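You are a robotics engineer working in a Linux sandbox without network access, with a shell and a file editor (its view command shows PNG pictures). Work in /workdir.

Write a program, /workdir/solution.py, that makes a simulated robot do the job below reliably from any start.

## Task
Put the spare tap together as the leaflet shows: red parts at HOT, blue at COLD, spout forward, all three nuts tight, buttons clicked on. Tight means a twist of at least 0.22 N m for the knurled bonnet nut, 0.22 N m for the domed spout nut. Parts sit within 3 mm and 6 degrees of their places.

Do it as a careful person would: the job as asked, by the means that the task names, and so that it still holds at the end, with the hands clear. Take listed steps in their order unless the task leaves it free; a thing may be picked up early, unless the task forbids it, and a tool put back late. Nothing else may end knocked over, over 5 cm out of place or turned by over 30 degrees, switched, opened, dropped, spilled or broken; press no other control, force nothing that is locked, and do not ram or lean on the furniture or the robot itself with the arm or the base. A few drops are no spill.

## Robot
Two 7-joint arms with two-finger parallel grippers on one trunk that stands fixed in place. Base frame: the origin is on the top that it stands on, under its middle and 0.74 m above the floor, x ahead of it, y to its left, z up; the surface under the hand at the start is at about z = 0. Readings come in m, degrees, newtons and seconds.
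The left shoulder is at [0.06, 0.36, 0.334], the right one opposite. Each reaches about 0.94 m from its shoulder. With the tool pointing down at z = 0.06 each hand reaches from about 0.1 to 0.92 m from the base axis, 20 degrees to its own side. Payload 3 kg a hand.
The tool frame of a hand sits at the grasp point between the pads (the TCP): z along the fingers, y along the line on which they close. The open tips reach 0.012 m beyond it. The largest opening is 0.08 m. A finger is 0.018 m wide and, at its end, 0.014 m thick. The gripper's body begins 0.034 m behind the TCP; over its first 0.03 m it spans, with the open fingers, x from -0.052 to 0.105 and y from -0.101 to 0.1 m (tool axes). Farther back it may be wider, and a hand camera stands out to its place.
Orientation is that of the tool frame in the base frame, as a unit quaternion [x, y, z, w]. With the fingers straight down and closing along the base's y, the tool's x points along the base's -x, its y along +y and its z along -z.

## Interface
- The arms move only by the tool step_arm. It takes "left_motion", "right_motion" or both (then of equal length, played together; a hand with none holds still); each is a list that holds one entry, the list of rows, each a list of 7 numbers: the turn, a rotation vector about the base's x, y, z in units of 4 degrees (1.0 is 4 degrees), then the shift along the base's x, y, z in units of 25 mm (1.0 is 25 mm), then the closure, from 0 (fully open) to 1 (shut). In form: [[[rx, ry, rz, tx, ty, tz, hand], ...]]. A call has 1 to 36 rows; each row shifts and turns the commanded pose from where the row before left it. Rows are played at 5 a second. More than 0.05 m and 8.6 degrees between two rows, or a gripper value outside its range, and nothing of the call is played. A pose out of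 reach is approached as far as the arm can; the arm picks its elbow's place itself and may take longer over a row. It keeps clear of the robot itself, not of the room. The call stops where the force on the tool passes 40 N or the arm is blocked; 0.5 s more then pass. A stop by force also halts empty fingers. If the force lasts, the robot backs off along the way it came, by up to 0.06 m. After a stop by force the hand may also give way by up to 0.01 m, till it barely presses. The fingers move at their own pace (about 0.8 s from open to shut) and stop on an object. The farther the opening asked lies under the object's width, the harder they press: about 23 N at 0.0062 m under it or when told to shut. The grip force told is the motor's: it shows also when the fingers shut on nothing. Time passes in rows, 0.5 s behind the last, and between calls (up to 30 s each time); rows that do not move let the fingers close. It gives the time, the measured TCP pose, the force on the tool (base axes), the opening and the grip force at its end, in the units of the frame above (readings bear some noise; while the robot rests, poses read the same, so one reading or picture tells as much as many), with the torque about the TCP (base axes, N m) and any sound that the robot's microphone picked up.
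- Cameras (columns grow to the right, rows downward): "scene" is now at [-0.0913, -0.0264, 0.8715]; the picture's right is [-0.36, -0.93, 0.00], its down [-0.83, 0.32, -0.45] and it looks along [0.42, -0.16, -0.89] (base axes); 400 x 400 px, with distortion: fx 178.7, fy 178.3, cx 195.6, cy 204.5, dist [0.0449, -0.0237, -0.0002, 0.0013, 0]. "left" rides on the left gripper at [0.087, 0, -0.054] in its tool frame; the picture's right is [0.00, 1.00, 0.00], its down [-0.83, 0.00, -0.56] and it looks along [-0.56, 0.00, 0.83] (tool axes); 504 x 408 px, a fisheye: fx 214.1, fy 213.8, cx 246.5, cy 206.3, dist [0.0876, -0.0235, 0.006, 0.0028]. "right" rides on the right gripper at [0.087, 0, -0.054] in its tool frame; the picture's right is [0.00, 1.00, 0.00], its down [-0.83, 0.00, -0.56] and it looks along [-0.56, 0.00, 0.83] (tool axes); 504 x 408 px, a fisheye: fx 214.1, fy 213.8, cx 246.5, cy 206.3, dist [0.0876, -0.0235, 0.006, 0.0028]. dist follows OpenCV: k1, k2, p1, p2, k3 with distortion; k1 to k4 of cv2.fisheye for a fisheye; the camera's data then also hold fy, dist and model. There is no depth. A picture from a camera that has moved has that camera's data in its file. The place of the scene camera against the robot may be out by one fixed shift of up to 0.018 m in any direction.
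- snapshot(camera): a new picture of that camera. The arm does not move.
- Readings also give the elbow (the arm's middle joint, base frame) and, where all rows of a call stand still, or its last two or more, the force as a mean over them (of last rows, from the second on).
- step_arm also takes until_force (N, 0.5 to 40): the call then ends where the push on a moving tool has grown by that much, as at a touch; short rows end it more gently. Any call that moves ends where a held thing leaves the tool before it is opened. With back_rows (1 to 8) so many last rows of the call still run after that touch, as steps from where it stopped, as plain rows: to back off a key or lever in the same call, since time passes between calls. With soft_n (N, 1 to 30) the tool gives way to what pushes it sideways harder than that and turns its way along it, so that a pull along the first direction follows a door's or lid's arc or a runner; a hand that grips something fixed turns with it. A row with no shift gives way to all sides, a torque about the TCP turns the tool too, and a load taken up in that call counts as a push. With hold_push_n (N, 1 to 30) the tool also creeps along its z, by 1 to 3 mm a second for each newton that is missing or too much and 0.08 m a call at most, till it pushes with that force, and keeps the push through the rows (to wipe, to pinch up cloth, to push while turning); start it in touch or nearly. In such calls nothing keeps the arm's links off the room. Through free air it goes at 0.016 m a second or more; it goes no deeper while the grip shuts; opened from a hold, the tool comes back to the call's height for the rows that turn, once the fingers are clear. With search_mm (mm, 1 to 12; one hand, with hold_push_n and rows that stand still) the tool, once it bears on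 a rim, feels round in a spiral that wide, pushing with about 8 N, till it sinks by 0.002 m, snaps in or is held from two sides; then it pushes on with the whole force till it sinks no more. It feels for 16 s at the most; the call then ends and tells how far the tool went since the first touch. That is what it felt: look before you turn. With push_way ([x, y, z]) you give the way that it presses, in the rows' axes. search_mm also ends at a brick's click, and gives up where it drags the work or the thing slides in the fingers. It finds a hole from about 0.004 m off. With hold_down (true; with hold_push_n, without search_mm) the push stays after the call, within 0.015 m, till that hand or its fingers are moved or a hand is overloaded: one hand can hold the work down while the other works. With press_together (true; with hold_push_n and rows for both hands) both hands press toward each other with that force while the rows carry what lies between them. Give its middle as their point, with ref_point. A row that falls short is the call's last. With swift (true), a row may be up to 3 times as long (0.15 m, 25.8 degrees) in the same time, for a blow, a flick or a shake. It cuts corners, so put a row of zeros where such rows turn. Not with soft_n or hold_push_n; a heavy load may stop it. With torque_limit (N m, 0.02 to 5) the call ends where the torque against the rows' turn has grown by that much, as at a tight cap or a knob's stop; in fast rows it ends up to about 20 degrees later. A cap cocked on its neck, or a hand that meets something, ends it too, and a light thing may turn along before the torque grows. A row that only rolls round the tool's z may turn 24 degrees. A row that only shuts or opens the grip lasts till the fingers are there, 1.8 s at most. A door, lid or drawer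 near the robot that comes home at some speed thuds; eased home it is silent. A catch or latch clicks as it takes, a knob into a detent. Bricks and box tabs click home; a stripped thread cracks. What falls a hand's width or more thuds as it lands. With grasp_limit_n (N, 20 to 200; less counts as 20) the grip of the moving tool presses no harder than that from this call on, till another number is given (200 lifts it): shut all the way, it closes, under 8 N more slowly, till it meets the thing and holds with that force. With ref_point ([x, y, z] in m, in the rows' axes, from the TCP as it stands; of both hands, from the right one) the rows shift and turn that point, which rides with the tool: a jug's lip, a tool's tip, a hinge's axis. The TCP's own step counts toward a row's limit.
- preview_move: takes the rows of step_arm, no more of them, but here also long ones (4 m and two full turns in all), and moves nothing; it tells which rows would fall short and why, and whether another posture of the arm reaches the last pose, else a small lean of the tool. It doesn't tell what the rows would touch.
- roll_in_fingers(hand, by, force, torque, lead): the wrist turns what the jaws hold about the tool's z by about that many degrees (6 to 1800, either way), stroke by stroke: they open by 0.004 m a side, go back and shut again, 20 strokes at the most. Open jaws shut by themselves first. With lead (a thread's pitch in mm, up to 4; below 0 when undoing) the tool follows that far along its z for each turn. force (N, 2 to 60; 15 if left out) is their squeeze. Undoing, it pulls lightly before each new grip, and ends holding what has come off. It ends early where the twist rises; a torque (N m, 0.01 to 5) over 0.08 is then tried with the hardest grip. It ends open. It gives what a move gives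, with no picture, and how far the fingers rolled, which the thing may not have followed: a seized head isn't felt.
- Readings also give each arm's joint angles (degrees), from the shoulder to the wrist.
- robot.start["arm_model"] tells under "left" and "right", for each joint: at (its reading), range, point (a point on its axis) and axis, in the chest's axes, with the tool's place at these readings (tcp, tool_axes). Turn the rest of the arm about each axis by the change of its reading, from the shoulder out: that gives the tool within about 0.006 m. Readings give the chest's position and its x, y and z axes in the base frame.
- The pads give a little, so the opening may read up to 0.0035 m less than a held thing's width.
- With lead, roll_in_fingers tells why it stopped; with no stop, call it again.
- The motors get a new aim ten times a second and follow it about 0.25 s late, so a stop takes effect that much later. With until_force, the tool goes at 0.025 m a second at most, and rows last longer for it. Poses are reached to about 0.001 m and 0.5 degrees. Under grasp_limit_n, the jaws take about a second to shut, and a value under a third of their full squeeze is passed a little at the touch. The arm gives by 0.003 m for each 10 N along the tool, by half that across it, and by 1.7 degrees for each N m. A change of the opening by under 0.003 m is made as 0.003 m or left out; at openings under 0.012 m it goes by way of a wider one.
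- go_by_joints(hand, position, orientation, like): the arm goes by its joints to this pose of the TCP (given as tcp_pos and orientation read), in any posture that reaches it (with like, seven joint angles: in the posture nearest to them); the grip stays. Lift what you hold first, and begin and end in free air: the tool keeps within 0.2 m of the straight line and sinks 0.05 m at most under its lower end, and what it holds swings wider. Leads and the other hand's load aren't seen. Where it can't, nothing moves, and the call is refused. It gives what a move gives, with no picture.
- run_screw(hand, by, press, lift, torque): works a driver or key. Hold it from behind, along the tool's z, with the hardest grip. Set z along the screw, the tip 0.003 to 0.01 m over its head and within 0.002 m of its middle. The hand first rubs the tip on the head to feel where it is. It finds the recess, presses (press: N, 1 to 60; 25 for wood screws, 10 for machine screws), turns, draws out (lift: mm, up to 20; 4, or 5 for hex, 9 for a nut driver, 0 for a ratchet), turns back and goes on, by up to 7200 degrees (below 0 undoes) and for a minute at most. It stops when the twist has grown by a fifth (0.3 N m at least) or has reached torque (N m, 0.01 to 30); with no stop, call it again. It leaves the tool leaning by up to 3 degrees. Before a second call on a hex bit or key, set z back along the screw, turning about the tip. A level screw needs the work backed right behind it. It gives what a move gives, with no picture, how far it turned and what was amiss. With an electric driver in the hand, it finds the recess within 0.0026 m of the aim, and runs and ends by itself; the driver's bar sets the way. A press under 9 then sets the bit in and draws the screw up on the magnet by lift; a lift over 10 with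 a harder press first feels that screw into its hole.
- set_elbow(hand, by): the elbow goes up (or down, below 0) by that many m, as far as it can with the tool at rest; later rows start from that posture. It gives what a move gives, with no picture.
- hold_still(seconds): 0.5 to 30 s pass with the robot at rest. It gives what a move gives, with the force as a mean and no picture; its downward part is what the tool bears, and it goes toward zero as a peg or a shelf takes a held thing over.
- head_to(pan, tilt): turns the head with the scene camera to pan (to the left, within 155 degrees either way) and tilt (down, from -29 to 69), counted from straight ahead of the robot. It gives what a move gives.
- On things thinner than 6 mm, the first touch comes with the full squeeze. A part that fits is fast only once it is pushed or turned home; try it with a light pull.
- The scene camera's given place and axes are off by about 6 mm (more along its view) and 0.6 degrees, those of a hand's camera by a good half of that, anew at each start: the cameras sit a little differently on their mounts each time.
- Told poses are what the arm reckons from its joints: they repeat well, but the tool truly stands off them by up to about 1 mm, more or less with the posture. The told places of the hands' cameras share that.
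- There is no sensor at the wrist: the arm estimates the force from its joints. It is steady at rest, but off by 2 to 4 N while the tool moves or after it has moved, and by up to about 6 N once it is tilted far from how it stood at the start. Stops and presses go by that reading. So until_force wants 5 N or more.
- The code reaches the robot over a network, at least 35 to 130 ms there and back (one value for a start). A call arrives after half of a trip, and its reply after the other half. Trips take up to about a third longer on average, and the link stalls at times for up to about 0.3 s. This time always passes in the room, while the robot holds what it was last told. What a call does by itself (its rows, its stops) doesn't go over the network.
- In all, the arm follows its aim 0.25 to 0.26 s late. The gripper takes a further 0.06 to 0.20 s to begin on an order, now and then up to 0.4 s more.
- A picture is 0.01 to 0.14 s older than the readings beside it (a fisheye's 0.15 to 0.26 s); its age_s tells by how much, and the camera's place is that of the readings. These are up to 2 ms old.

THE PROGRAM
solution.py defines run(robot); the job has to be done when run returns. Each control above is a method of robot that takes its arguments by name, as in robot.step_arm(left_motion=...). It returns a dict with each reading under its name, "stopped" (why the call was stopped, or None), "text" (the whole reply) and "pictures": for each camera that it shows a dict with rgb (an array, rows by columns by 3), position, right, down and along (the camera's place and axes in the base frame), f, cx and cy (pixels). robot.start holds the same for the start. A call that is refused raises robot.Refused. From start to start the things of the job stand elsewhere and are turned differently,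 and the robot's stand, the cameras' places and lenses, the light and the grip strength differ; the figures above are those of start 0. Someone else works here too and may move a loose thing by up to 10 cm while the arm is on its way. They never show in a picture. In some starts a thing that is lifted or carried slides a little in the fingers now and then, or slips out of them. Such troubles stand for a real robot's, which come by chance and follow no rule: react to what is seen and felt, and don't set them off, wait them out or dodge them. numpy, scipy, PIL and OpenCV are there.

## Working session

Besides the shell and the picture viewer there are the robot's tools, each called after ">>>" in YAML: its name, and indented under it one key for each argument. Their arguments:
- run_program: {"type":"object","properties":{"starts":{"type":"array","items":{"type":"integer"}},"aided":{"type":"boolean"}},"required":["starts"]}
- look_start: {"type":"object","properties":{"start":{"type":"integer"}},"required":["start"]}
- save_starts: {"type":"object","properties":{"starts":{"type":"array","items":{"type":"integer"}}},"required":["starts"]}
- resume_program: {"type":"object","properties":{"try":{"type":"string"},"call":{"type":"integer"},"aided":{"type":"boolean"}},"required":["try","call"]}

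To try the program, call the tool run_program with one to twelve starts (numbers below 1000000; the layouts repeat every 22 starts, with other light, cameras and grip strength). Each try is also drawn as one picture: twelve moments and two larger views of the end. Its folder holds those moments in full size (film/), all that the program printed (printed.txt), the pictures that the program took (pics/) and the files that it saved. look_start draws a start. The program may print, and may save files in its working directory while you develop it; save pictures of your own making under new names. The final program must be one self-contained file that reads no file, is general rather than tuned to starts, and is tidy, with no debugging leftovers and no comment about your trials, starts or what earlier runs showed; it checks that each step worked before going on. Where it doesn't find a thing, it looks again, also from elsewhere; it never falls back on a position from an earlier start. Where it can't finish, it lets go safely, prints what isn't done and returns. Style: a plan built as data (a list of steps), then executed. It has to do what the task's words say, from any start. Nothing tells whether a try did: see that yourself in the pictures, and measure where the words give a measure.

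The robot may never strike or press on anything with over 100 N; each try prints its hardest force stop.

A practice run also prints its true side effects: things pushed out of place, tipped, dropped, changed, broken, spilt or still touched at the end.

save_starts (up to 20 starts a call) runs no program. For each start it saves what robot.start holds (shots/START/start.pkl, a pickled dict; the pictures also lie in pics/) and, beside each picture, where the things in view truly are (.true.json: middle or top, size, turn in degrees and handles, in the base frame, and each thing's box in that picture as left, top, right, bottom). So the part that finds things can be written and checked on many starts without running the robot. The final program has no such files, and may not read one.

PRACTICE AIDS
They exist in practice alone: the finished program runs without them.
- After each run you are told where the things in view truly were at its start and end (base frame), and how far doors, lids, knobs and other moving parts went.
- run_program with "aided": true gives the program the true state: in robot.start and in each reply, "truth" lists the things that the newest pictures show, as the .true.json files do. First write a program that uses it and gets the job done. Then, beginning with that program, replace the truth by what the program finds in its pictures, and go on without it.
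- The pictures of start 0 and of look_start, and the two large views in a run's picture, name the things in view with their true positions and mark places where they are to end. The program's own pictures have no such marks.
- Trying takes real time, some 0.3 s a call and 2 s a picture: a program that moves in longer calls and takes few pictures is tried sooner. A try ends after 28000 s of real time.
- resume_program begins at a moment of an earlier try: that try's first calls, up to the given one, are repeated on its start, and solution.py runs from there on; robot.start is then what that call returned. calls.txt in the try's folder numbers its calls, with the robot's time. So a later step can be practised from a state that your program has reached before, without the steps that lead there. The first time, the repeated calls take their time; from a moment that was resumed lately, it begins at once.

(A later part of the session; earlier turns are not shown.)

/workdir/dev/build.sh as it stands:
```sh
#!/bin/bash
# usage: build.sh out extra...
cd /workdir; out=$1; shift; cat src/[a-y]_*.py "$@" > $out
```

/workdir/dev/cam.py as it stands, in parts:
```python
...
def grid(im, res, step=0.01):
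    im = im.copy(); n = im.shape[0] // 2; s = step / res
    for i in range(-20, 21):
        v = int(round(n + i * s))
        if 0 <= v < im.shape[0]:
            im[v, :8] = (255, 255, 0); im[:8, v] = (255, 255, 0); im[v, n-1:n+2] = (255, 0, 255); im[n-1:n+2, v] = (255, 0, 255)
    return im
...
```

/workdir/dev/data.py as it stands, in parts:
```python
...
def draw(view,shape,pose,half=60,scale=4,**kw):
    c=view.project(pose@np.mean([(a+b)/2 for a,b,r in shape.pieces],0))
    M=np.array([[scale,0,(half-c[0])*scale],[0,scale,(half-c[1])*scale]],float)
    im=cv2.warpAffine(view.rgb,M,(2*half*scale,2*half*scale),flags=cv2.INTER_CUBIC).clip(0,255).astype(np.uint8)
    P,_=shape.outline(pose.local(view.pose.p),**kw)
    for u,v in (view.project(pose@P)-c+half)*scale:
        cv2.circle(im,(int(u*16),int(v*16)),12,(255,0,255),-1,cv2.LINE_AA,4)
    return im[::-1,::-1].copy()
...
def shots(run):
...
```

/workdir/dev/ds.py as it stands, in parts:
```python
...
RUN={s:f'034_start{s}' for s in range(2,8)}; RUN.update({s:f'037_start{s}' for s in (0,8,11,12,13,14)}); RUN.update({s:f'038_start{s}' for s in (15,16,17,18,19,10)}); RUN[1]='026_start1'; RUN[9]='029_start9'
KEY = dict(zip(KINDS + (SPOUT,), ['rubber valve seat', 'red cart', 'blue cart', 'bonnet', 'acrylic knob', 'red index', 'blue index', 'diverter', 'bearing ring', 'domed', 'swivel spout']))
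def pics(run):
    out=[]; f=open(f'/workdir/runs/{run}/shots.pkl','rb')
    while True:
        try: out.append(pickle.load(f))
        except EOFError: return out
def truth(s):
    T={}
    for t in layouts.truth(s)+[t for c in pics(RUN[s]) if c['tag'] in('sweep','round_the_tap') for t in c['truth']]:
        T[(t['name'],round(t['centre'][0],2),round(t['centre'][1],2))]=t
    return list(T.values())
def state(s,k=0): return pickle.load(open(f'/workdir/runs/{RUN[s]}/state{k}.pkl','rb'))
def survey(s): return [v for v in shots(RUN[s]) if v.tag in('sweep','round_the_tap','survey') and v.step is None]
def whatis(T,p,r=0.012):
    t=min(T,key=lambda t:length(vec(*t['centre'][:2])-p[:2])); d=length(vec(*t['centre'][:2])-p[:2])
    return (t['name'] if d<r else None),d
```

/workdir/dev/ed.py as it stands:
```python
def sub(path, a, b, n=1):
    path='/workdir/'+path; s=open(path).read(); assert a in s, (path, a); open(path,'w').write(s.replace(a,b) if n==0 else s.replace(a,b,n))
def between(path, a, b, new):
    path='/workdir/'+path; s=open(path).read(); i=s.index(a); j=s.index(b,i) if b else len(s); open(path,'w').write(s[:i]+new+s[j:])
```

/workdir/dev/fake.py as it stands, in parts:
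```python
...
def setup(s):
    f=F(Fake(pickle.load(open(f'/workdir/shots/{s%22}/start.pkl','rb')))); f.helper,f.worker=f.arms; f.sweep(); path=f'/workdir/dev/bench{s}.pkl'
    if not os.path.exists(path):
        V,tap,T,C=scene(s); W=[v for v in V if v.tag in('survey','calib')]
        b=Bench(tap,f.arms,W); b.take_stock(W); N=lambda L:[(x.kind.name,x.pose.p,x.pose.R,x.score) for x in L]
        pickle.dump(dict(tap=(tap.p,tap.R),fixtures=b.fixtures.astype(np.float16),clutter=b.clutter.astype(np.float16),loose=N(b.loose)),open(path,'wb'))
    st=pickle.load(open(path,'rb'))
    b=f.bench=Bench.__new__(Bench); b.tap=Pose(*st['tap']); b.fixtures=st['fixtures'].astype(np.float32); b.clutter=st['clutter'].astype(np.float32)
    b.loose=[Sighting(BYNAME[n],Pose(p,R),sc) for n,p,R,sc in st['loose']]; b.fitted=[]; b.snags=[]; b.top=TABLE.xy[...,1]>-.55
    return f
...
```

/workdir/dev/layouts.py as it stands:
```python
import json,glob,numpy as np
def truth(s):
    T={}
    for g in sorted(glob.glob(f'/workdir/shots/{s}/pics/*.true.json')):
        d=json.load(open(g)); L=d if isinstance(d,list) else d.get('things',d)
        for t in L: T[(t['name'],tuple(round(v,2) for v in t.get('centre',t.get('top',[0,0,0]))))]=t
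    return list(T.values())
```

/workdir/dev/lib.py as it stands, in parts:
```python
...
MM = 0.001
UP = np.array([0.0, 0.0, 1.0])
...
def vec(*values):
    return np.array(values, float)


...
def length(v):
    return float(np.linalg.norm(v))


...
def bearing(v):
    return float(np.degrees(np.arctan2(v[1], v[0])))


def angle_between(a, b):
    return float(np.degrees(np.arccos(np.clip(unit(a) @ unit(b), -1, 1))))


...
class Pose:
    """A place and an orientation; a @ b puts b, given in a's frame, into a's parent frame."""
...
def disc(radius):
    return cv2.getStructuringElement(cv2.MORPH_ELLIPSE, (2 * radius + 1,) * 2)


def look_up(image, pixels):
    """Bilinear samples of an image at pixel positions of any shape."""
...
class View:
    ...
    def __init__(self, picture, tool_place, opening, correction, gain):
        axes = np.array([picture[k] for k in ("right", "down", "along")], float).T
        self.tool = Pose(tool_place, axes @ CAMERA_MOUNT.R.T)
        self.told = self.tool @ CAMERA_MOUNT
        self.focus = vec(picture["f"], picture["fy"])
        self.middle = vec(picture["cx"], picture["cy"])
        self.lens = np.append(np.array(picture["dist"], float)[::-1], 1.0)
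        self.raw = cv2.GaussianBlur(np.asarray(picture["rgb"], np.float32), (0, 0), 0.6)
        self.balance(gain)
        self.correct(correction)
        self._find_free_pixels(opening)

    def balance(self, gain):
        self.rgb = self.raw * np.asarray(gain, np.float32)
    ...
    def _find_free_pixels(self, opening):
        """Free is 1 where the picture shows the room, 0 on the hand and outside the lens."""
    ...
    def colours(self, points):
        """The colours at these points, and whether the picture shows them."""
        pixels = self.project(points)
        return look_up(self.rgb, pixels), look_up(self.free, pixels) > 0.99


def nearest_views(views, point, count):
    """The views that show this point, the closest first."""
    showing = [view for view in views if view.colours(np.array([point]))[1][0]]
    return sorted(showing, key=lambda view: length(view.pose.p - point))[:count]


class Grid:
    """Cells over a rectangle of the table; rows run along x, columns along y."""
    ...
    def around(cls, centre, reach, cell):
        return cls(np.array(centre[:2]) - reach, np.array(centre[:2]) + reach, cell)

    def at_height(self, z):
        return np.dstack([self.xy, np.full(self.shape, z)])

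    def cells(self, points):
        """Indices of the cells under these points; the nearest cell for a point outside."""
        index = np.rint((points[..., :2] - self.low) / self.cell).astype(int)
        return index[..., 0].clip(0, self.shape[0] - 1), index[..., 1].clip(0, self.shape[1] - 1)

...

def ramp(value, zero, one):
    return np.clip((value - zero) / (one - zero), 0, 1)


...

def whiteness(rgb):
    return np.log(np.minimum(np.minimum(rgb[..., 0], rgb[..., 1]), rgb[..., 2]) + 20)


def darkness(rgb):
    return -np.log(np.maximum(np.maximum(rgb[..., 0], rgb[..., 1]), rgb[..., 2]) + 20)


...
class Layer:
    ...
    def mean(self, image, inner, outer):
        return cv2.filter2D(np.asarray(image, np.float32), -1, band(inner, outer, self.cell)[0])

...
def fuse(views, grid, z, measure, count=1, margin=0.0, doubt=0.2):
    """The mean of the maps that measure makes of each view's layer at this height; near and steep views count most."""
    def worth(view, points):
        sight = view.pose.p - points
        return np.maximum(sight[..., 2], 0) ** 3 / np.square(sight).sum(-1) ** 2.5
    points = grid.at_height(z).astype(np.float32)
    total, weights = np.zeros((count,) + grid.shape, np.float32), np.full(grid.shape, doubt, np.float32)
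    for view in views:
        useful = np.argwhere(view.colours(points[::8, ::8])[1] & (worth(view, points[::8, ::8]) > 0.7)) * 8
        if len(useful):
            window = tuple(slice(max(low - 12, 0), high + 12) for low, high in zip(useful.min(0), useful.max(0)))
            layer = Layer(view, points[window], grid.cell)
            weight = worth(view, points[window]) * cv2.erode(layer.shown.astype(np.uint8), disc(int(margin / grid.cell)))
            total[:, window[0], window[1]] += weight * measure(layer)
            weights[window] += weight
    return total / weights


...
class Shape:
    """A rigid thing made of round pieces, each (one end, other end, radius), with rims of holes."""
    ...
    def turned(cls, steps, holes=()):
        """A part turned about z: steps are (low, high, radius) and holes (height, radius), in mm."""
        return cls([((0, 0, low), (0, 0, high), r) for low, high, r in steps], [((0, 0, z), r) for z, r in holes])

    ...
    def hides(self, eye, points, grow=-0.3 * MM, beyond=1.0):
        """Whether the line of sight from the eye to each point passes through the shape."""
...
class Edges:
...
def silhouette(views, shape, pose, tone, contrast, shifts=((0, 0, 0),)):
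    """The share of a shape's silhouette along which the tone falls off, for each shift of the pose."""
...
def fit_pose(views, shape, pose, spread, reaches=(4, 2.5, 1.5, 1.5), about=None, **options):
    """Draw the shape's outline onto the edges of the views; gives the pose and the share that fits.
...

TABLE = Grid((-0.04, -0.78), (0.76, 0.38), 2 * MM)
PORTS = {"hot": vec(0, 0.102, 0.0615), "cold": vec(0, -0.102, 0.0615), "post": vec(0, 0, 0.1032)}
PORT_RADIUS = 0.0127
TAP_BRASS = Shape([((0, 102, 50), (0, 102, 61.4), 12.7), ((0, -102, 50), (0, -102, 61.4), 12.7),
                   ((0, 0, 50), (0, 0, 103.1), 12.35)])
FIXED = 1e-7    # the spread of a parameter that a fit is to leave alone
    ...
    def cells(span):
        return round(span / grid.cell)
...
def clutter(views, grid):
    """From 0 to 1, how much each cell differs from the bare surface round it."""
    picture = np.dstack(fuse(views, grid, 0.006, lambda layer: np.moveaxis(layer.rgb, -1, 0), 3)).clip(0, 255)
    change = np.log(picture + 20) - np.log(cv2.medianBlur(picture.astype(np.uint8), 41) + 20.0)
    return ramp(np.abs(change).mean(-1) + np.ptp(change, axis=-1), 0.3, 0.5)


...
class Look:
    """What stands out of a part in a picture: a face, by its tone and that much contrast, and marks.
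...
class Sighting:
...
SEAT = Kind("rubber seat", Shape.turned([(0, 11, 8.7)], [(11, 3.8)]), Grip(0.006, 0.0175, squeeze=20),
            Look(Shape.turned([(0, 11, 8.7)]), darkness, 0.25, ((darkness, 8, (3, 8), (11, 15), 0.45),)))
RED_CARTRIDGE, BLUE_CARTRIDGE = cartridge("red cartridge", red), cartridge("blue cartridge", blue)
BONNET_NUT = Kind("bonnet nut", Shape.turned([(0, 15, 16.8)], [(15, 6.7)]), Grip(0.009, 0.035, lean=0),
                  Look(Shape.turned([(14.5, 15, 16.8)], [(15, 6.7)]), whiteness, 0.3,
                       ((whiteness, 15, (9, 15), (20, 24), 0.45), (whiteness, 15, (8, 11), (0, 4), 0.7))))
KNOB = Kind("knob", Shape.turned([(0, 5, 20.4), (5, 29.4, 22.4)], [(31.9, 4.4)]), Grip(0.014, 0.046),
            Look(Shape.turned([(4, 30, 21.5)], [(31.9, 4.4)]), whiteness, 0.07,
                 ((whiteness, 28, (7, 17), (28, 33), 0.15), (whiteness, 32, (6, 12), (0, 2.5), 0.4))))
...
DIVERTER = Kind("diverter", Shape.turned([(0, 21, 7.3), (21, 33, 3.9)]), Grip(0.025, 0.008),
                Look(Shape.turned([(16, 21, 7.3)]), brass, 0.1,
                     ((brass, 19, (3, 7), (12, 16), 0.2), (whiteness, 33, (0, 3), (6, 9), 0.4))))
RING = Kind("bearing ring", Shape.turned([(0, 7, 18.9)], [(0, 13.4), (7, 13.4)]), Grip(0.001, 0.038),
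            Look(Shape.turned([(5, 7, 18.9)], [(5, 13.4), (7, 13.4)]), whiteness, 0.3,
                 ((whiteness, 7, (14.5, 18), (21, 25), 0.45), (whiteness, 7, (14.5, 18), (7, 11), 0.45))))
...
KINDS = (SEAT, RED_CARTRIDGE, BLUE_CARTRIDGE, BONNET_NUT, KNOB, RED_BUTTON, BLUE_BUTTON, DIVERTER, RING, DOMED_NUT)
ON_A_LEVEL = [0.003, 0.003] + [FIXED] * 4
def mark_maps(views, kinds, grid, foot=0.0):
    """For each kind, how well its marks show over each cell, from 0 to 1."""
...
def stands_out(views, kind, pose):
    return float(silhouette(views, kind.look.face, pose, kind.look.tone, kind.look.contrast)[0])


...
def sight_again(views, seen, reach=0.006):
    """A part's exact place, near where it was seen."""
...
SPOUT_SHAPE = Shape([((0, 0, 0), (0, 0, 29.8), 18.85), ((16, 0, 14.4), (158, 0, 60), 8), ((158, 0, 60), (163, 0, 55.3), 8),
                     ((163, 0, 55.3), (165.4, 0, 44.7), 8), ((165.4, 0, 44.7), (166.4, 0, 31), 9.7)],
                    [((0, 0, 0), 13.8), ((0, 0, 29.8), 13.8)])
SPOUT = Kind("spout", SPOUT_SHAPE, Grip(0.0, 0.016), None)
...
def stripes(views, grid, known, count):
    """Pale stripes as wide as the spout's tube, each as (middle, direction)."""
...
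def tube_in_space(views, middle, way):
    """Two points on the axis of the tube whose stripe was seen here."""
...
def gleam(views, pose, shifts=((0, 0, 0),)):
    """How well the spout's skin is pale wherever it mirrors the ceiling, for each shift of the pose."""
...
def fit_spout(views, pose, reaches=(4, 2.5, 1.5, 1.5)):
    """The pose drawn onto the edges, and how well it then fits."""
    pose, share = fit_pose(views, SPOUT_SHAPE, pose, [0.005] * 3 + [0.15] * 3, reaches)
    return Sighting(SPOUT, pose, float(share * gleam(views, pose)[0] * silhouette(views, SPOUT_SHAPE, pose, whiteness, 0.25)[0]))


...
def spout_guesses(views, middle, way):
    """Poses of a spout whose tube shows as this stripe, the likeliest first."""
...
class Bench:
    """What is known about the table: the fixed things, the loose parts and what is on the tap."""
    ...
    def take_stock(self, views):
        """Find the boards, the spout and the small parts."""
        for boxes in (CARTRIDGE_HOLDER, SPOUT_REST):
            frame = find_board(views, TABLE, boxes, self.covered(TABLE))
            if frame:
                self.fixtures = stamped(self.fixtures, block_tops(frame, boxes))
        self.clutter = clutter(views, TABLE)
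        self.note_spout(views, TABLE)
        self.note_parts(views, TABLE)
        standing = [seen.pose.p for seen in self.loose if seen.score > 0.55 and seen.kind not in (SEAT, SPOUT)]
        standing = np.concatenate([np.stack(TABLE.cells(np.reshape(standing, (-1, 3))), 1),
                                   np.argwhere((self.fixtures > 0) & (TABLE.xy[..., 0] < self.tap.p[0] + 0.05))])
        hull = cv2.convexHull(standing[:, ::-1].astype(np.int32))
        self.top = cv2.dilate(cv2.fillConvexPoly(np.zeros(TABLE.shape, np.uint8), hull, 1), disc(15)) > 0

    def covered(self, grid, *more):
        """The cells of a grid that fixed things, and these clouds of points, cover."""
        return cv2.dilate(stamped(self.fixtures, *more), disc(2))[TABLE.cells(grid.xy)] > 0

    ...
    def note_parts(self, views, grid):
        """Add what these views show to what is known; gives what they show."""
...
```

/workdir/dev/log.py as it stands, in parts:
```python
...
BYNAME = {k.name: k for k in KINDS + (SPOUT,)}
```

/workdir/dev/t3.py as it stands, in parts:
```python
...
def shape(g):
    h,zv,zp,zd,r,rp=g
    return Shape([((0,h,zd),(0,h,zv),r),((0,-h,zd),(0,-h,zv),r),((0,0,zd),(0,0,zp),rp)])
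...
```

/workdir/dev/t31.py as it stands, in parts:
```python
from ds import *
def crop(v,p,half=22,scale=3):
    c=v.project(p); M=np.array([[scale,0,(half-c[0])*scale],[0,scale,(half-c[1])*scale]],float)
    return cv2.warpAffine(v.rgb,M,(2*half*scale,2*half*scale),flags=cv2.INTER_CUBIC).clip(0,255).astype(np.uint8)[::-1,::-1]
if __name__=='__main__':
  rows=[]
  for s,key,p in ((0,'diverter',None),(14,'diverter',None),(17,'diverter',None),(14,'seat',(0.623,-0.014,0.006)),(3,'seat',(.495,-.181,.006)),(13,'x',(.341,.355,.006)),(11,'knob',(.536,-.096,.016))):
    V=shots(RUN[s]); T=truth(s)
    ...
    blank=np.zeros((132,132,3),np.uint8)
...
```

View /tmp/a.png

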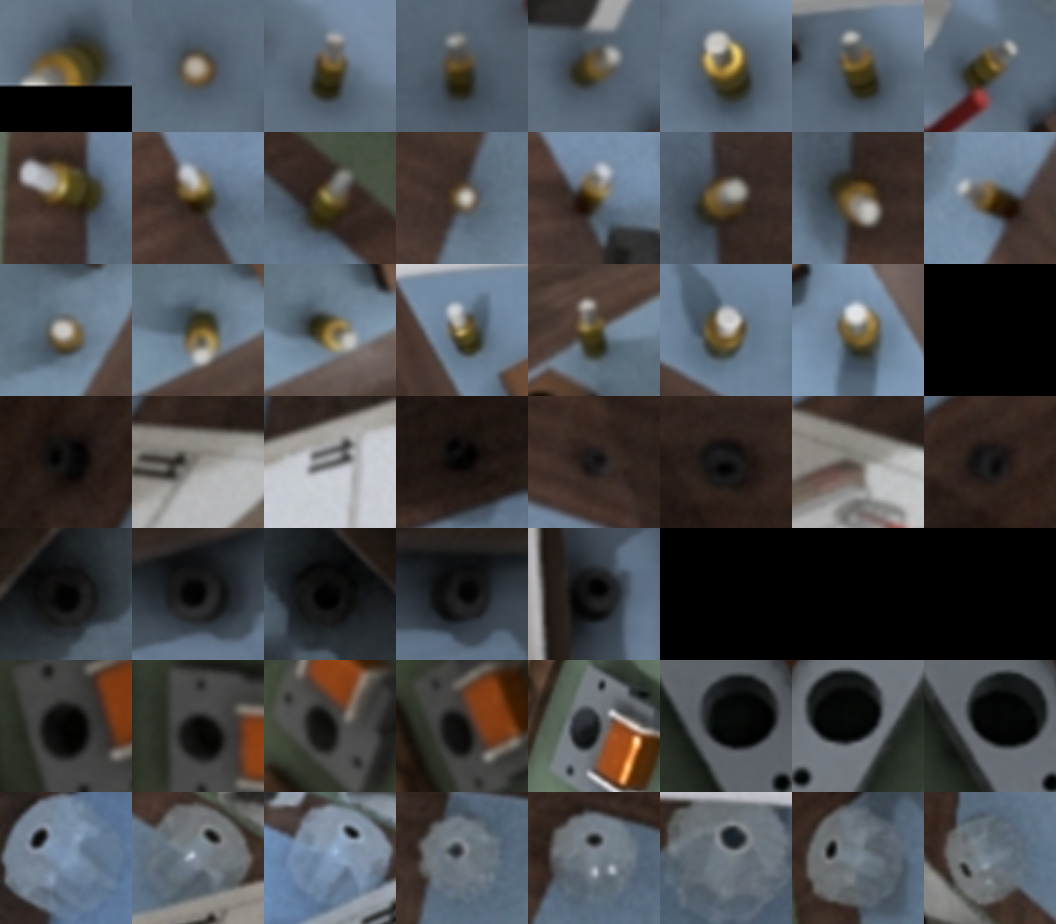

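```bash
cd /workdir; PYTHONPATH=dev python - <<'P'
from ed import *
sub('src/c_tap.py','TABLE = Grid((-0.04, -0.78), (0.76, 0.38), 2 * MM)\n','')
sub('src/b_view.py','''def ramp(value''','''TABLE = Grid((-0.04, -0.78), (0.76, 0.38), 2 * MM)


def ramp(value''')
sub('src/b_view.py','''        self._find_free_pixels(opening)
''','''        self._find_free_pixels(opening)
        self.in_sight = np.ones(TABLE.shape, bool)      # the cells that nothing is known to hide
''')
sub('src/b_view.py','''        return look_up(self.rgb, pixels), look_up(self.free, pixels) > 0.99
''','''        return look_up(self.rgb, pixels), look_up(self.free, pixels) > 0.99

    def shows(self, points):
        """Whether the picture shows what stands on the table at these points."""
        return self.colours(points)[1] & self.in_sight[TABLE.cells(points)]
''')
sub('src/b_view.py','if view.colours(np.array([point]))[1][0]]','if view.shows(np.array([point]))[0]]')
sub('src/b_view.py','''            weight = worth(view, points[window]) * cv2.erode(layer.shown.astype(np.uint8), disc(int(margin / grid.cell)))
''','''            weight = worth(view, points[window]) * cv2.erode(layer.shown.astype(np.uint8), disc(int(margin / grid.cell)))
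            weight *= view.in_sight[TABLE.cells(points[window])]
''')
sub('src/h_bench.py','''    def covered(self''','''    def hides(self, eye, points):
        """Whether a fixed thing stands between the eye and each point."""
        rays = points + np.multiply.outer(np.linspace(0.1, 1, 24) ** 2, eye - points)
        return (rays[..., 2] < self.fixtures[TABLE.cells(rays)]).any(0)

    def screen(self, views):
        """Tell the views which cells of the table are hidden from them."""
        for view in views:
            in_sight = ~self.hides(view.pose.p, TABLE.at_height(0.014)[1::3, 1::3])
            view.in_sight = cv2.resize(np.uint8(in_sight), TABLE.shape[::-1], interpolation=cv2.INTER_NEAREST) > 0

    def covered(self''')
sub('src/h_bench.py','''        """Find the boards, the spout and the small parts."""
''','''        """Find the boards, the spout and the small parts."""
        self.screen(views)
''')
sub('src/d_parts.py','Look(Shape.turned([(16, 21, 7.3)]), brass, 0.1,','Look(Shape.turned([(2, 21, 7.3)]), brass, 0.2,')
P
dev/build.sh dev/lib.py; cd dev; cat >> ds.py <<'P'
class A0:
    def __init__(s,y): s.shoulder=vec(0.06,y,0.334)
def tap_of(s):
    if s==9: return Pose(vec(.39,-.2,0))
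    return Pose(*state(s)['tap'])
def bench(s,V=None):
    V=V or survey(s); tap=tap_of(s); W=[v for v in V if v.tag=='sweep']
    b=Bench(tap,[A0(.36),A0(-.36)],W); U=W+[v for v in V if v.tag!='sweep' and v.side=='right']; b.take_stock(U); return b,U
def report(s,b,T):
    out=[]
    for x in b.loose:
        p=x.pose.p; n=x.kind.name; sc=x.score
        if n=='spout':
            t=[t for t in T if 'swivel' in t['name']][0]; out.append('spout%.2f e%.0f'%(sc,1000*length(x.pose@vec(.08,0,.036)-t['centre']))); continue
        nm,d=whatis(T,p); ok=nm and KEY[x.kind] in nm
        if not ok:
            if length(p-b.tap.p)<.5: out.append(f'F:{n.split()[-1]}{sc:.2f}({p[0]*1000:.0f},{p[1]*1000:.0f})')
        elif sc<0.7: out.append(f'{n.split()[-1]}{sc:.2f}')
    for k in KINDS+(SPOUT,):
        need=2 if k in(SEAT,BONNET_NUT,KNOB,RING) else 1
        have=sum(1 for x in b.loose if x.kind is k and (k is SPOUT or KEY[k] in (whatis(T,x.pose.p)[0] or '')))
        if have<need: out.append('MISS '+k.name)
    print(s,' '.join(out),flush=True)
def save(s,b):
    N=lambda L:[(x.kind.name,x.pose.p,x.pose.R,x.score) for x in L]
    pickle.dump(dict(tap=(b.tap.p,b.tap.R),fixtures=b.fixtures.astype(np.float16),clutter=b.clutter.astype(np.float16),top=b.top,loose=N(b.loose)),open(f'/workdir/dev/bench{s}.pkl','wb'))
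if __name__=='__main__':
    for s in map(int,sys.argv[1:]):
        b,U=bench(s); report(s,b,truth(s)); save(s,b)
P
grep -h "tap" ../runs/029_start9/calls.log | head -3 | cut -c1-200; python -c "
from ds import *
print([ (c['tag'],c['side'],c.get('step')) for c in pics('029_start9')])"; time python ds.py 0
```

```text
47 79 round_the_tap l 36 rz-277 dz-71.1 c0.00  [ 432.9 -104.5  288. ] F [-0.6  1.3 -0.3] Tz-0.04 op79.9 gf0  
48 82 round_the_tap l 8 rz-15 dz-128.9 c0.00  [ 388.1 -148.4  158.8] F [0.9 1.2 0. ] Tz-0.11 op79.9 gf0  
49 82 round_the_tap l 1 rz0 dz0.0 c0.00  [ 388.2 -148.4  159. ] F [1.  1.2 0. ] Tz-0.11 op79.9 gf0  
[('sweep', 'left', None), ('sweep', 'left', None), ('sweep', 'left', None), ('sweep', 'left', None), ('sweep', 'right', None), ('sweep', 'right', None), ('sweep', 'right', None), ('sweep', 'right', None), ('sweep', 'right', None), ('sweep', 'right', None), ('sweep', 'right', None), ('sweep', 'right', None), ('round_the_tap', 'left', None), ('round_the_tap', 'left', None), ('round_the_tap', 'left', None), ('round_the_tap', 'right', None), ('round_the_tap', 'right', None), ('round_the_tap', 'right', None), ('round_the_tap', 'right', None), ('round_the_tap', 'right', None), ('round_the_tap', 'right', None)]
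0 spout0.13 e5 F:seat0.33(545,-565) MISS diverter
real	0m58.198s
user	0m52.573s
sys	0m1.490s
```

```bash
cd /workdir/dev; cat > t32.py <<'P'
from ds import *
import cProfile,pstats
V=survey(0)
pr=cProfile.Profile(); pr.enable(); b,U=bench(0,V); pr.disable()
pstats.Stats(pr).sort_stats('cumtime').print_stats(28)
p=vec(.31,.028,0); g=Grid.around(p,0.02,0.002)
print(mark_maps(U,[DIVERTER],g)[DIVERTER].max(), b.covered(g).mean(), [(x.kind.name,x.score) for x in b.loose if length(x.pose.p-p)<.05])
near=nearest_views(U,p,4); print([stands_out([v],DIVERTER,Pose(p)) for v in near])
P
python t32.py | grep -v "^$" | cut -c1-150 | tail -32
```

```text
   List reduced from 437 to 28 due to restriction <28>
   ncalls  tottime  percall  cumtime  percall filename:lineno(function)
        1    0.000    0.000   56.263   56.263 /workdir/dev/ds.py:25(bench)
        1    0.007    0.007   55.403   55.403 /workdir/dev/lib.py:1158(take_stock)
        1    0.000    0.000   24.606   24.606 /workdir/dev/lib.py:1192(note_spout)
        1    0.010    0.010   24.606   24.606 /workdir/dev/lib.py:900(find_spout)
       17    1.791    0.105   22.615    1.330 /workdir/dev/lib.py:312(fuse)
        1    0.000    0.000   17.082   17.082 /workdir/dev/lib.py:1198(note_parts)
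        1    0.008    0.008   17.065   17.065 /workdir/dev/lib.py:779(sight_parts)
        1    0.003    0.003   13.632   13.632 /workdir/dev/lib.py:757(mark_maps)
        4    0.082    0.020   12.316    3.079 /workdir/dev/lib.py:887(spout_guesses)
     2324    0.106    0.000   11.734    0.005 /workdir/dev/lib.py:203(colours)
        2    2.822    1.411   10.784    5.392 /workdir/dev/lib.py:628(find_board)
     2024    0.143    0.000    9.412    0.005 /workdir/dev/lib.py:473(drawn_outline)
      259    0.376    0.001    8.779    0.034 /workdir/dev/lib.py:504(silhouette)
    17350    0.059    0.000    8.765    0.001 /workdir/dev/lib.py:182(project)
      299    0.004    0.000    8.401    0.028 /workdir/dev/lib.py:295(__init__)
     2024    1.006    0.000    8.374    0.004 /workdir/dev/lib.py:422(outline)
    11710    0.377    0.000    7.423    0.001 /workdir/dev/lib.py:130(look_up)
       67    0.035    0.001    7.375    0.110 /workdir/dev/lib.py:529(fit_pose)
        5    0.571    0.114    6.658    1.332 /workdir/dev/lib.py:819(stripes)
    17350    5.210    0.000    6.603    0.000 /workdir/dev/lib.py:176(_pixels)
      990    0.354    0.000    5.777    0.006 /workdir/dev/lib.py:484(find_edges)
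        9    0.001    0.000    5.582    0.620 /workdir/dev/lib.py:902(fits)
       24    0.002    0.000    5.577    0.232 /workdir/dev/lib.py:870(fit_spout)
      162    0.242    0.001    4.951    0.031 /workdir/dev/lib.py:759(show)
      612    0.021    0.000    4.252    0.007 /workdir/dev/lib.py:303(mean)
     1320    0.160    0.000    4.215    0.003 /workdir/dev/lib.py:345(strip)
      612    4.212    0.007    4.212    0.007 {filter2D}
    11710    3.983    0.000    3.983    0.000 {remap}
0.623739 0.0 []
[0.045630212263627484, 0.3503749775436689, 0.2825494384765625, 0.41501617431640625]
```

```bash
cd /workdir; PYTHONPATH=dev python - <<'P'
from ed import *
sub('src/b_view.py','''def whiteness(rgb)''','''def goldenness(rgb):
    return np.log((np.minimum(rgb[..., 0], rgb[..., 1]) + 10) / (rgb[..., 2] + 10))


def whiteness(rgb)''')
sub('src/d_parts.py','''Look(Shape.turned([(2, 21, 7.3)]), brass, 0.2,
                     ((brass, 19, (3, 7), (12, 16), 0.2),''','''Look(Shape.turned([(2, 21, 7.3)]), goldenness, 0.15,
                     ((goldenness, 17, (3, 7), (12, 16), 0.25),''')
P
dev/build.sh dev/lib.py; cd dev; cat > t33.py <<'P'
from ds import *
import os
def quick(s):
    V=survey(s); st=state(s); b=Bench.__new__(Bench); b.tap=Pose(*st['tap']); b.fixtures=st['fixtures'].astype(np.float32)
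    b.loose=[Sighting(SPOUT,Pose(p,R),sc) for n,p,R,sc in st['loose'] if n=='spout']
    U=[v for v in V if v.tag=='sweep' or v.side=='right']; b.screen(U); return b,U
if __name__=='__main__':
  for s in map(int,sys.argv[1:]):
    b,U=quick(s); b.note_parts(U,TABLE); report(s,b,truth(s))
P
export OMP_NUM_THREADS=1 OPENBLAS_NUM_THREADS=1; time (python t33.py 0 1 2 3 4 5 6 7 8 10 & python t33.py 11 12 13 14 15 16 17 18 19; wait) | sort -n | sed -E 's/spout[0-9.]+ e[0-9]+//'
```

```text
0  F:diverter0.37(240,205) F:seat0.33(545,-565)
1  F:seat0.39(333,-492)
2  button0.70 F:seat0.46(291,-495) F:diverter0.41(240,206)
3  seat0.66 seat0.61 diverter0.59 F:seat0.43(545,-565) F:diverter0.36(236,208)
4  F:seat0.31(546,-512) F:seat0.31(375,-431)
5  diverter0.66 F:seat0.44(151,133) F:seat0.31(268,-406)
6  diverter0.68 button0.61 button0.57 F:nut0.34(359,294) F:seat0.33(545,-513) F:nut0.33(318,294) F:seat0.30(444,-354)
7  button0.64 ring0.57 F:diverter0.40(234,206) F:seat0.36(543,-564) F:diverter0.34(233,254) F:seat0.30(225,-496)
8  cartridge0.68 ring0.65 F:seat0.39(543,-514) F:seat0.32(413,-441)
10  F:seat0.37(544,-562) F:diverter0.37(238,206) MISS rubber seat
11  button0.63 F:seat0.49(185,-539) F:seat0.47(545,-766) knob0.39 F:seat0.36(416,-601) MISS blue button
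12  cartridge0.67 F:seat0.34(543,-564)
13  seat0.69 cartridge0.61 button0.49 F:diverter0.35(234,209)
14  diverter0.66 knob0.57 F:seat0.38(545,-664) MISS rubber seat
15  F:seat0.39(495,-514) F:seat0.34(540,-384)
16  F:seat0.38(494,-513)
17 diverter0.68 cartridge0.62 knob0.54 MISS blue button MISS spout
18  cartridge0.57 F:seat0.36(470,-492)
19  F:seat0.43(252,-541)
real	3m9.091s
user	5m0.898s
sys	0m7.129s
```

```bash
cd /workdir; PYTHONPATH=dev python - <<'P'
from ed import *
sub('src/b_view.py','''    return -np.log(np.maximum(np.maximum(rgb[..., 0], rgb[..., 1]), rgb[..., 2]) + 20)
''','''    """Black is darker than any dim colour."""
    r, g, b = np.moveaxis(rgb, -1, 0) + 10
    most = np.maximum(np.maximum(r, g), b)
    return np.minimum(np.minimum(r, g), b) / most - np.log(most)
''')
sub('src/d_parts.py','darkness, 0.25, ((darkness, 8, (3, 8), (11, 15), 0.45),)','darkness, 0.3, ((darkness, 8, (3, 8), (11, 15), 0.45),)')
P
dev/build.sh dev/lib.py; cd dev; cat > t34.py <<'P'
from t33 import *
from t31 import crop
import collections
rows=[]
for s in (0,8,11,12,13,14,15,16,17,18,19,10):
    V=[v for v in shots(RUN[s]) if v.tag.startswith('insp')]; T=truth(s); G=collections.defaultdict(list)
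    b=Bench.__new__(Bench); b.fixtures=state(s)['fixtures'].astype(np.float32); b.screen(V)
    for v in V: G[v.tag].append(v)
    for tag,vs in G.items():
        w=tag.split(); k=BYNAME[' '.join(w[1:-2])]; p=vec(float(w[-2]),float(w[-1]),0); nm,d=whatis(T,p); ok=bool(nm and KEY[k] in nm)
        vs=nearest_views(vs,p,3)
        if not vs: print(s,tag,'noview'); continue
        now=sight_again(vs,Sighting(k,Pose(p),1)); _,share=fit_pose(vs,k.shape,now.pose,ON_A_LEVEL,(1.5,))
        m=mark_maps(vs,[k],Grid.around(now.pose.p,0.04,0.002))[k]; m=m[18:23,18:23].max()
        rows.append((k.name,ok,s,round(now.score,2),round(share,2),round(float(m),2),len(vs),crop(vs[0],now.pose.p+UP*.006,24,2)))
rows.sort(key=lambda r:r[:3])
for k in sorted({r[0] for r in rows}):
    for ok in (True,False): print(k,ok,' '.join('%d:%.2f/%.2f/%.2f'%r[2:6] for r in rows if r[0]==k and r[1]==ok))
I=[r[-1] for r in rows]; I+=[I[0]*0]*(-len(I)%12); cv2.imwrite('/tmp/a.png',np.vstack([np.hstack(I[i:i+12]) for i in range(0,len(I),12)])[...,::-1])
P
python t34.py
```

```text
blue button True 12:0.89/0.40/0.90 13:0.87/0.46/0.87
blue button False 
blue cartridge True 13:0.95/0.49/0.91 18:0.95/0.33/0.91
blue cartridge False 
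diverter True 8:0.77/0.39/0.95 10:0.92/0.36/0.95 11:0.91/0.35/0.96 12:0.92/0.41/0.95 13:0.92/0.50/0.97 15:0.92/0.35/0.95 16:0.91/0.46/0.95 17:0.92/0.51/0.95 18:0.87/0.37/0.96 19:0.90/0.29/0.96
diverter False 13:0.87/0.24/0.53 15:0.84/0.22/0.54 18:0.88/0.25/0.52
domed nut True 17:0.93/0.42/0.97
domed nut False 15:0.46/0.10/0.72
knob True 11:0.63/0.23/0.87 14:0.87/0.15/0.85 15:0.89/0.26/0.93 17:0.81/0.21/0.86
knob False 
red button True 11:0.91/0.52/0.91
red button False 
red cartridge True 14:0.74/0.32/0.90
red cartridge False 
rubber seat True 0:0.82/0.34/0.94 12:0.90/0.36/0.90 13:0.83/0.31/0.91 15:0.91/0.36/0.91
rubber seat False 0:0.58/0.10/0.97 8:0.12/0.16/0.08 10:0.59/0.13/0.96 10:0.15/0.18/0.10 11:0.51/0.15/0.89 11:0.33/0.12/0.42 12:0.54/0.15/0.96 13:0.51/0.15/0.97 14:0.68/0.12/0.96 14:0.15/0.08/0.16 15:0.14/0.14/0.12 15:0.72/0.05/0.79 16:0.50/0.22/0.48 16:0.16/0.16/0.14 18:0.64/0.12/0.96 19:0.16/0.19/0.08
```

View /tmp/a.png

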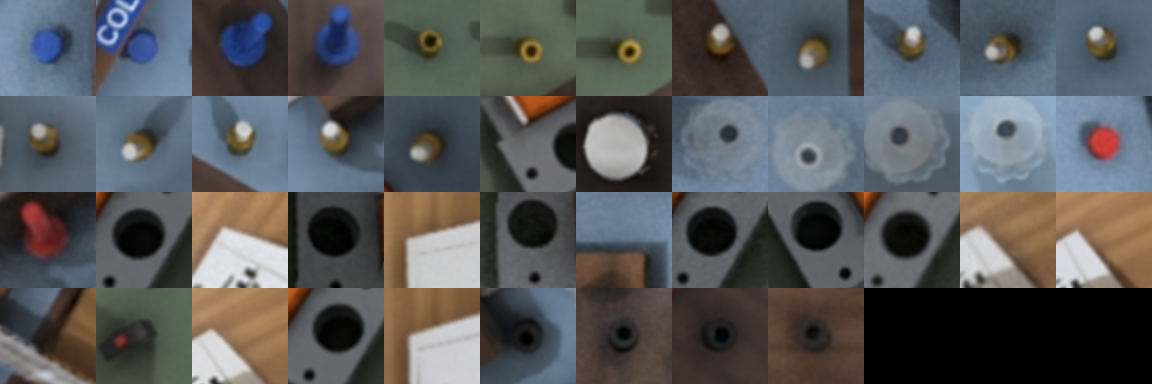

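```bash
cd /workdir/dev; cat > t35.py <<'P'
from t33 import *
rows=[]
for s in (0,13,17,19):
    b,U=quick(s); T=truth(s); t=[t for t in T if 'swivel' in t['name']][0]; c=vec(*t['centre'])
    near=nearest_views(U,c,5); row=[]
    for v in near[:4]:
        if b.loose: im=draw(v,SPOUT_SHAPE,b.loose[0].pose,130,1,spacing=.005)
        else: im=draw(v,Shape.turned([(0,1,1)]),Pose(c),130,1)
        row.append(im)
    rows.append(np.hstack(row))
    if b.loose:
        pose=b.loose[0].pose
        print(s,[ '%.2f/%.2f/%.2f'%(fit_pose([v],SPOUT_SHAPE,pose,[FIXED]*6,(1.5,))[1],gleam([v],pose)[0],silhouette([v],SPOUT_SHAPE,pose,whiteness,.25)[0]) for v in near])
cv2.imwrite('/tmp/a.png',np.vstack(rows)[...,::-1])
P
python t35.py
```

```text
0 ['0.21/0.81/0.54', '0.31/0.75/0.68', '0.16/0.73/0.49', '0.24/0.79/0.72', '0.35/0.89/0.78']
13 ['0.26/0.53/0.68', '0.22/0.76/0.65', '0.26/0.46/0.59', '0.36/0.51/0.61', '0.35/0.87/0.78']
19 ['0.20/0.69/0.64', '0.27/0.88/0.90', '0.12/0.50/0.65', '0.24/0.70/0.42', '0.18/0.56/0.59']
```

View /tmp/a.png

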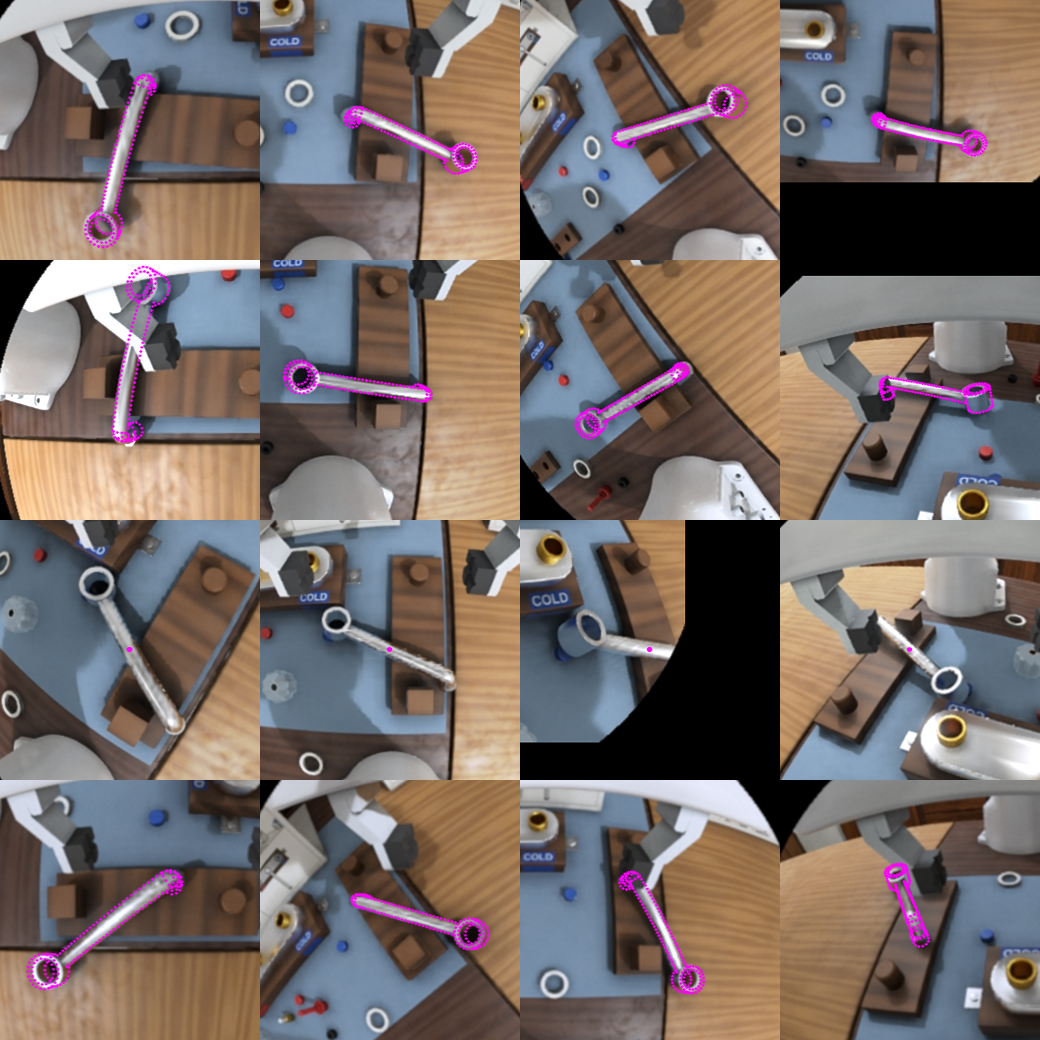

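```bash
cd /workdir/dev; cat > t36.py <<'P'
from t33 import *
for s in map(int,sys.argv[1:]):
    b,U=quick(s); T=truth(s); t=[t for t in T if 'swivel' in t['name']][0]; c=vec(*t['centre']); print(s,t['centre'],t['yaw'],t['tilt'])
    for middle, way in stripes(U, TABLE, cv2.dilate(b.fixtures, disc(2)) > 0.048, 4):
        print(' stripe',middle[:2],round(bearing(way)))
        if length((middle-c)[:2])>.06: continue
        near=nearest_views(U,middle+.03*UP,5); print('  tube',tube_in_space(near,middle,way))
        for g in spout_guesses(near,middle,way)[:6]:
            f=fit_spout(near,g,(6,4,2.5,1.5,1.5)); skin=f.pose@SPOUT_SHAPE.skin
            print('   ',(g@vec(.08,0,.036)-c)*1000//1,round(angle_between(g.R[:,2],UP)),'->',(f.pose@vec(.08,0,.036)-c)*1000//1,round(angle_between(f.pose.R[:,2],UP)),round(bearing(f.pose.R[:,0])+90),'%.2f'%f.score,'%.2f'%np.mean(skin[:, 2] < b.fixtures[TABLE.cells(skin)] - 0.008))
P
python t36.py 17 13 & python t36.py 19 0 > /tmp/o; wait; cat /tmp/o
```

```text
17 [0.278, -0.357, 0.032] -29.0 18
 stripe [ 0.26 -0.4 ] 66
  tube (array([ 0.24, -0.43,  0.04]), array([ 0.28, -0.36,  0.03]))
    [-3. -6.  2.] 20 -> [-1. -2. -1.] 18 -31 0.23 0.00
    [-2. -4. -1.] 158 -> [-1. -4.  1.] 156 -26 0.10 0.00
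    [-3. -6.  0.] 153 -> [-3. -8.  0.] 152 -21 0.09 0.00
    [-2. -4.  1.] 32 -> [-1. -1. -1.] 19 -31 0.26 0.00
    [-1. -2.  1.] 14 -> [ 0. -1. -1.] 14 -29 0.19 0.00
    [-2. -4. -1.] 153 -> [ 0. -3.  2.] 152 -31 0.08 0.00
 stripe [0.01 0.26] 174
 stripe [ 0.49 -0.57] 90
 stripe [ 0.47 -0.1 ] 90
13 [0.233, -0.406, 0.027] -9.0 13
 stripe [ 0.23 -0.42] 84
  tube (array([ 0.22, -0.46,  0.03]), array([ 0.24, -0.38,  0.03]))
    [3. 6. 4.] 16 -> [1. 0. 0.] 12 -9 0.21 0.05
    [1. 1. 5.] 21 -> [1. 0. 0.] 12 -8 0.25 0.05
    [3. 6. 4.] 21 -> [2. 3. 1.] 16 -12 0.12 0.05
    [3. 6. 4.] 33 -> [2. 3. 1.] 32 -18 0.08 0.05
    [2. 4. 4.] 33 -> [1. 3. 1.] 20 -5 0.10 0.05
    [1. 4. 3.] 89 -> [1. 1. 0.] 96 7 0.07 0.05
 stripe [0.01 0.26] 174
 stripe [ 0.53 -0.62] 90
 stripe [ 0.05 -0.46] 0
19 [0.3, -0.524, 0.03] 124.0 5
 stripe [ 0.53 -0.67] 90
 stripe [ 0.34 -0.5 ] 36
  tube (array([ 0.3 , -0.52,  0.03]), array([ 0.37, -0.48,  0.05]))
    [1. 0. 3.] 9 -> [-1.  0. -1.] 6 124 0.21 0.00
    [1. 0. 3.] 17 -> [0. 0. 0.] 6 124 0.19 0.00
    [5. 3. 2.] 150 -> [5. 3. 3.] 151 128 0.08 0.00
    [5. 3. 2.] 154 -> [5. 4. 2.] 153 124 0.09 0.00
    [3. 1. 2.] 140 -> [5. 2. 3.] 141 135 0.06 0.00
    [3. 2. 3.] 31 -> [2. 2. 2.] 13 121 0.10 0.00
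 stripe [ 0.58 -0.47] 0
 stripe [0.01 0.26] 174
0 [0.271, -0.47, 0.026] 159.0 16
 stripe [ 0.28 -0.45] 66
  tube (array([ 0.27, -0.49,  0.02]), array([ 0.3 , -0.41,  0.04]))
    [-1. -6. -2.] 16 -> [-1. -5. -2.] 17 162 0.13 0.00
    [-2. -8. -2.] 7 -> [-2. -7. -2.] 8 158 0.10 0.00
    [-2. -8. -3.] 30 -> [-1. -6. -2.] 20 163 0.12 0.00
    [ -3. -10.  -3.] 16 -> [-3. -8. -3.] 7 157 0.11 0.00
    [10. 21.  3.] 32 -> [ 9. 20.  2.] 27 -19 0.05 0.04
    [ 5. 10. -1.] 150 -> [ 4.  8. -3.] 155 -15 0.05 0.00
 stripe [ 0.54 -0.62] 90
 stripe [0.01 0.26] 174
 stripe [ 0.05 -0.46] 0
```

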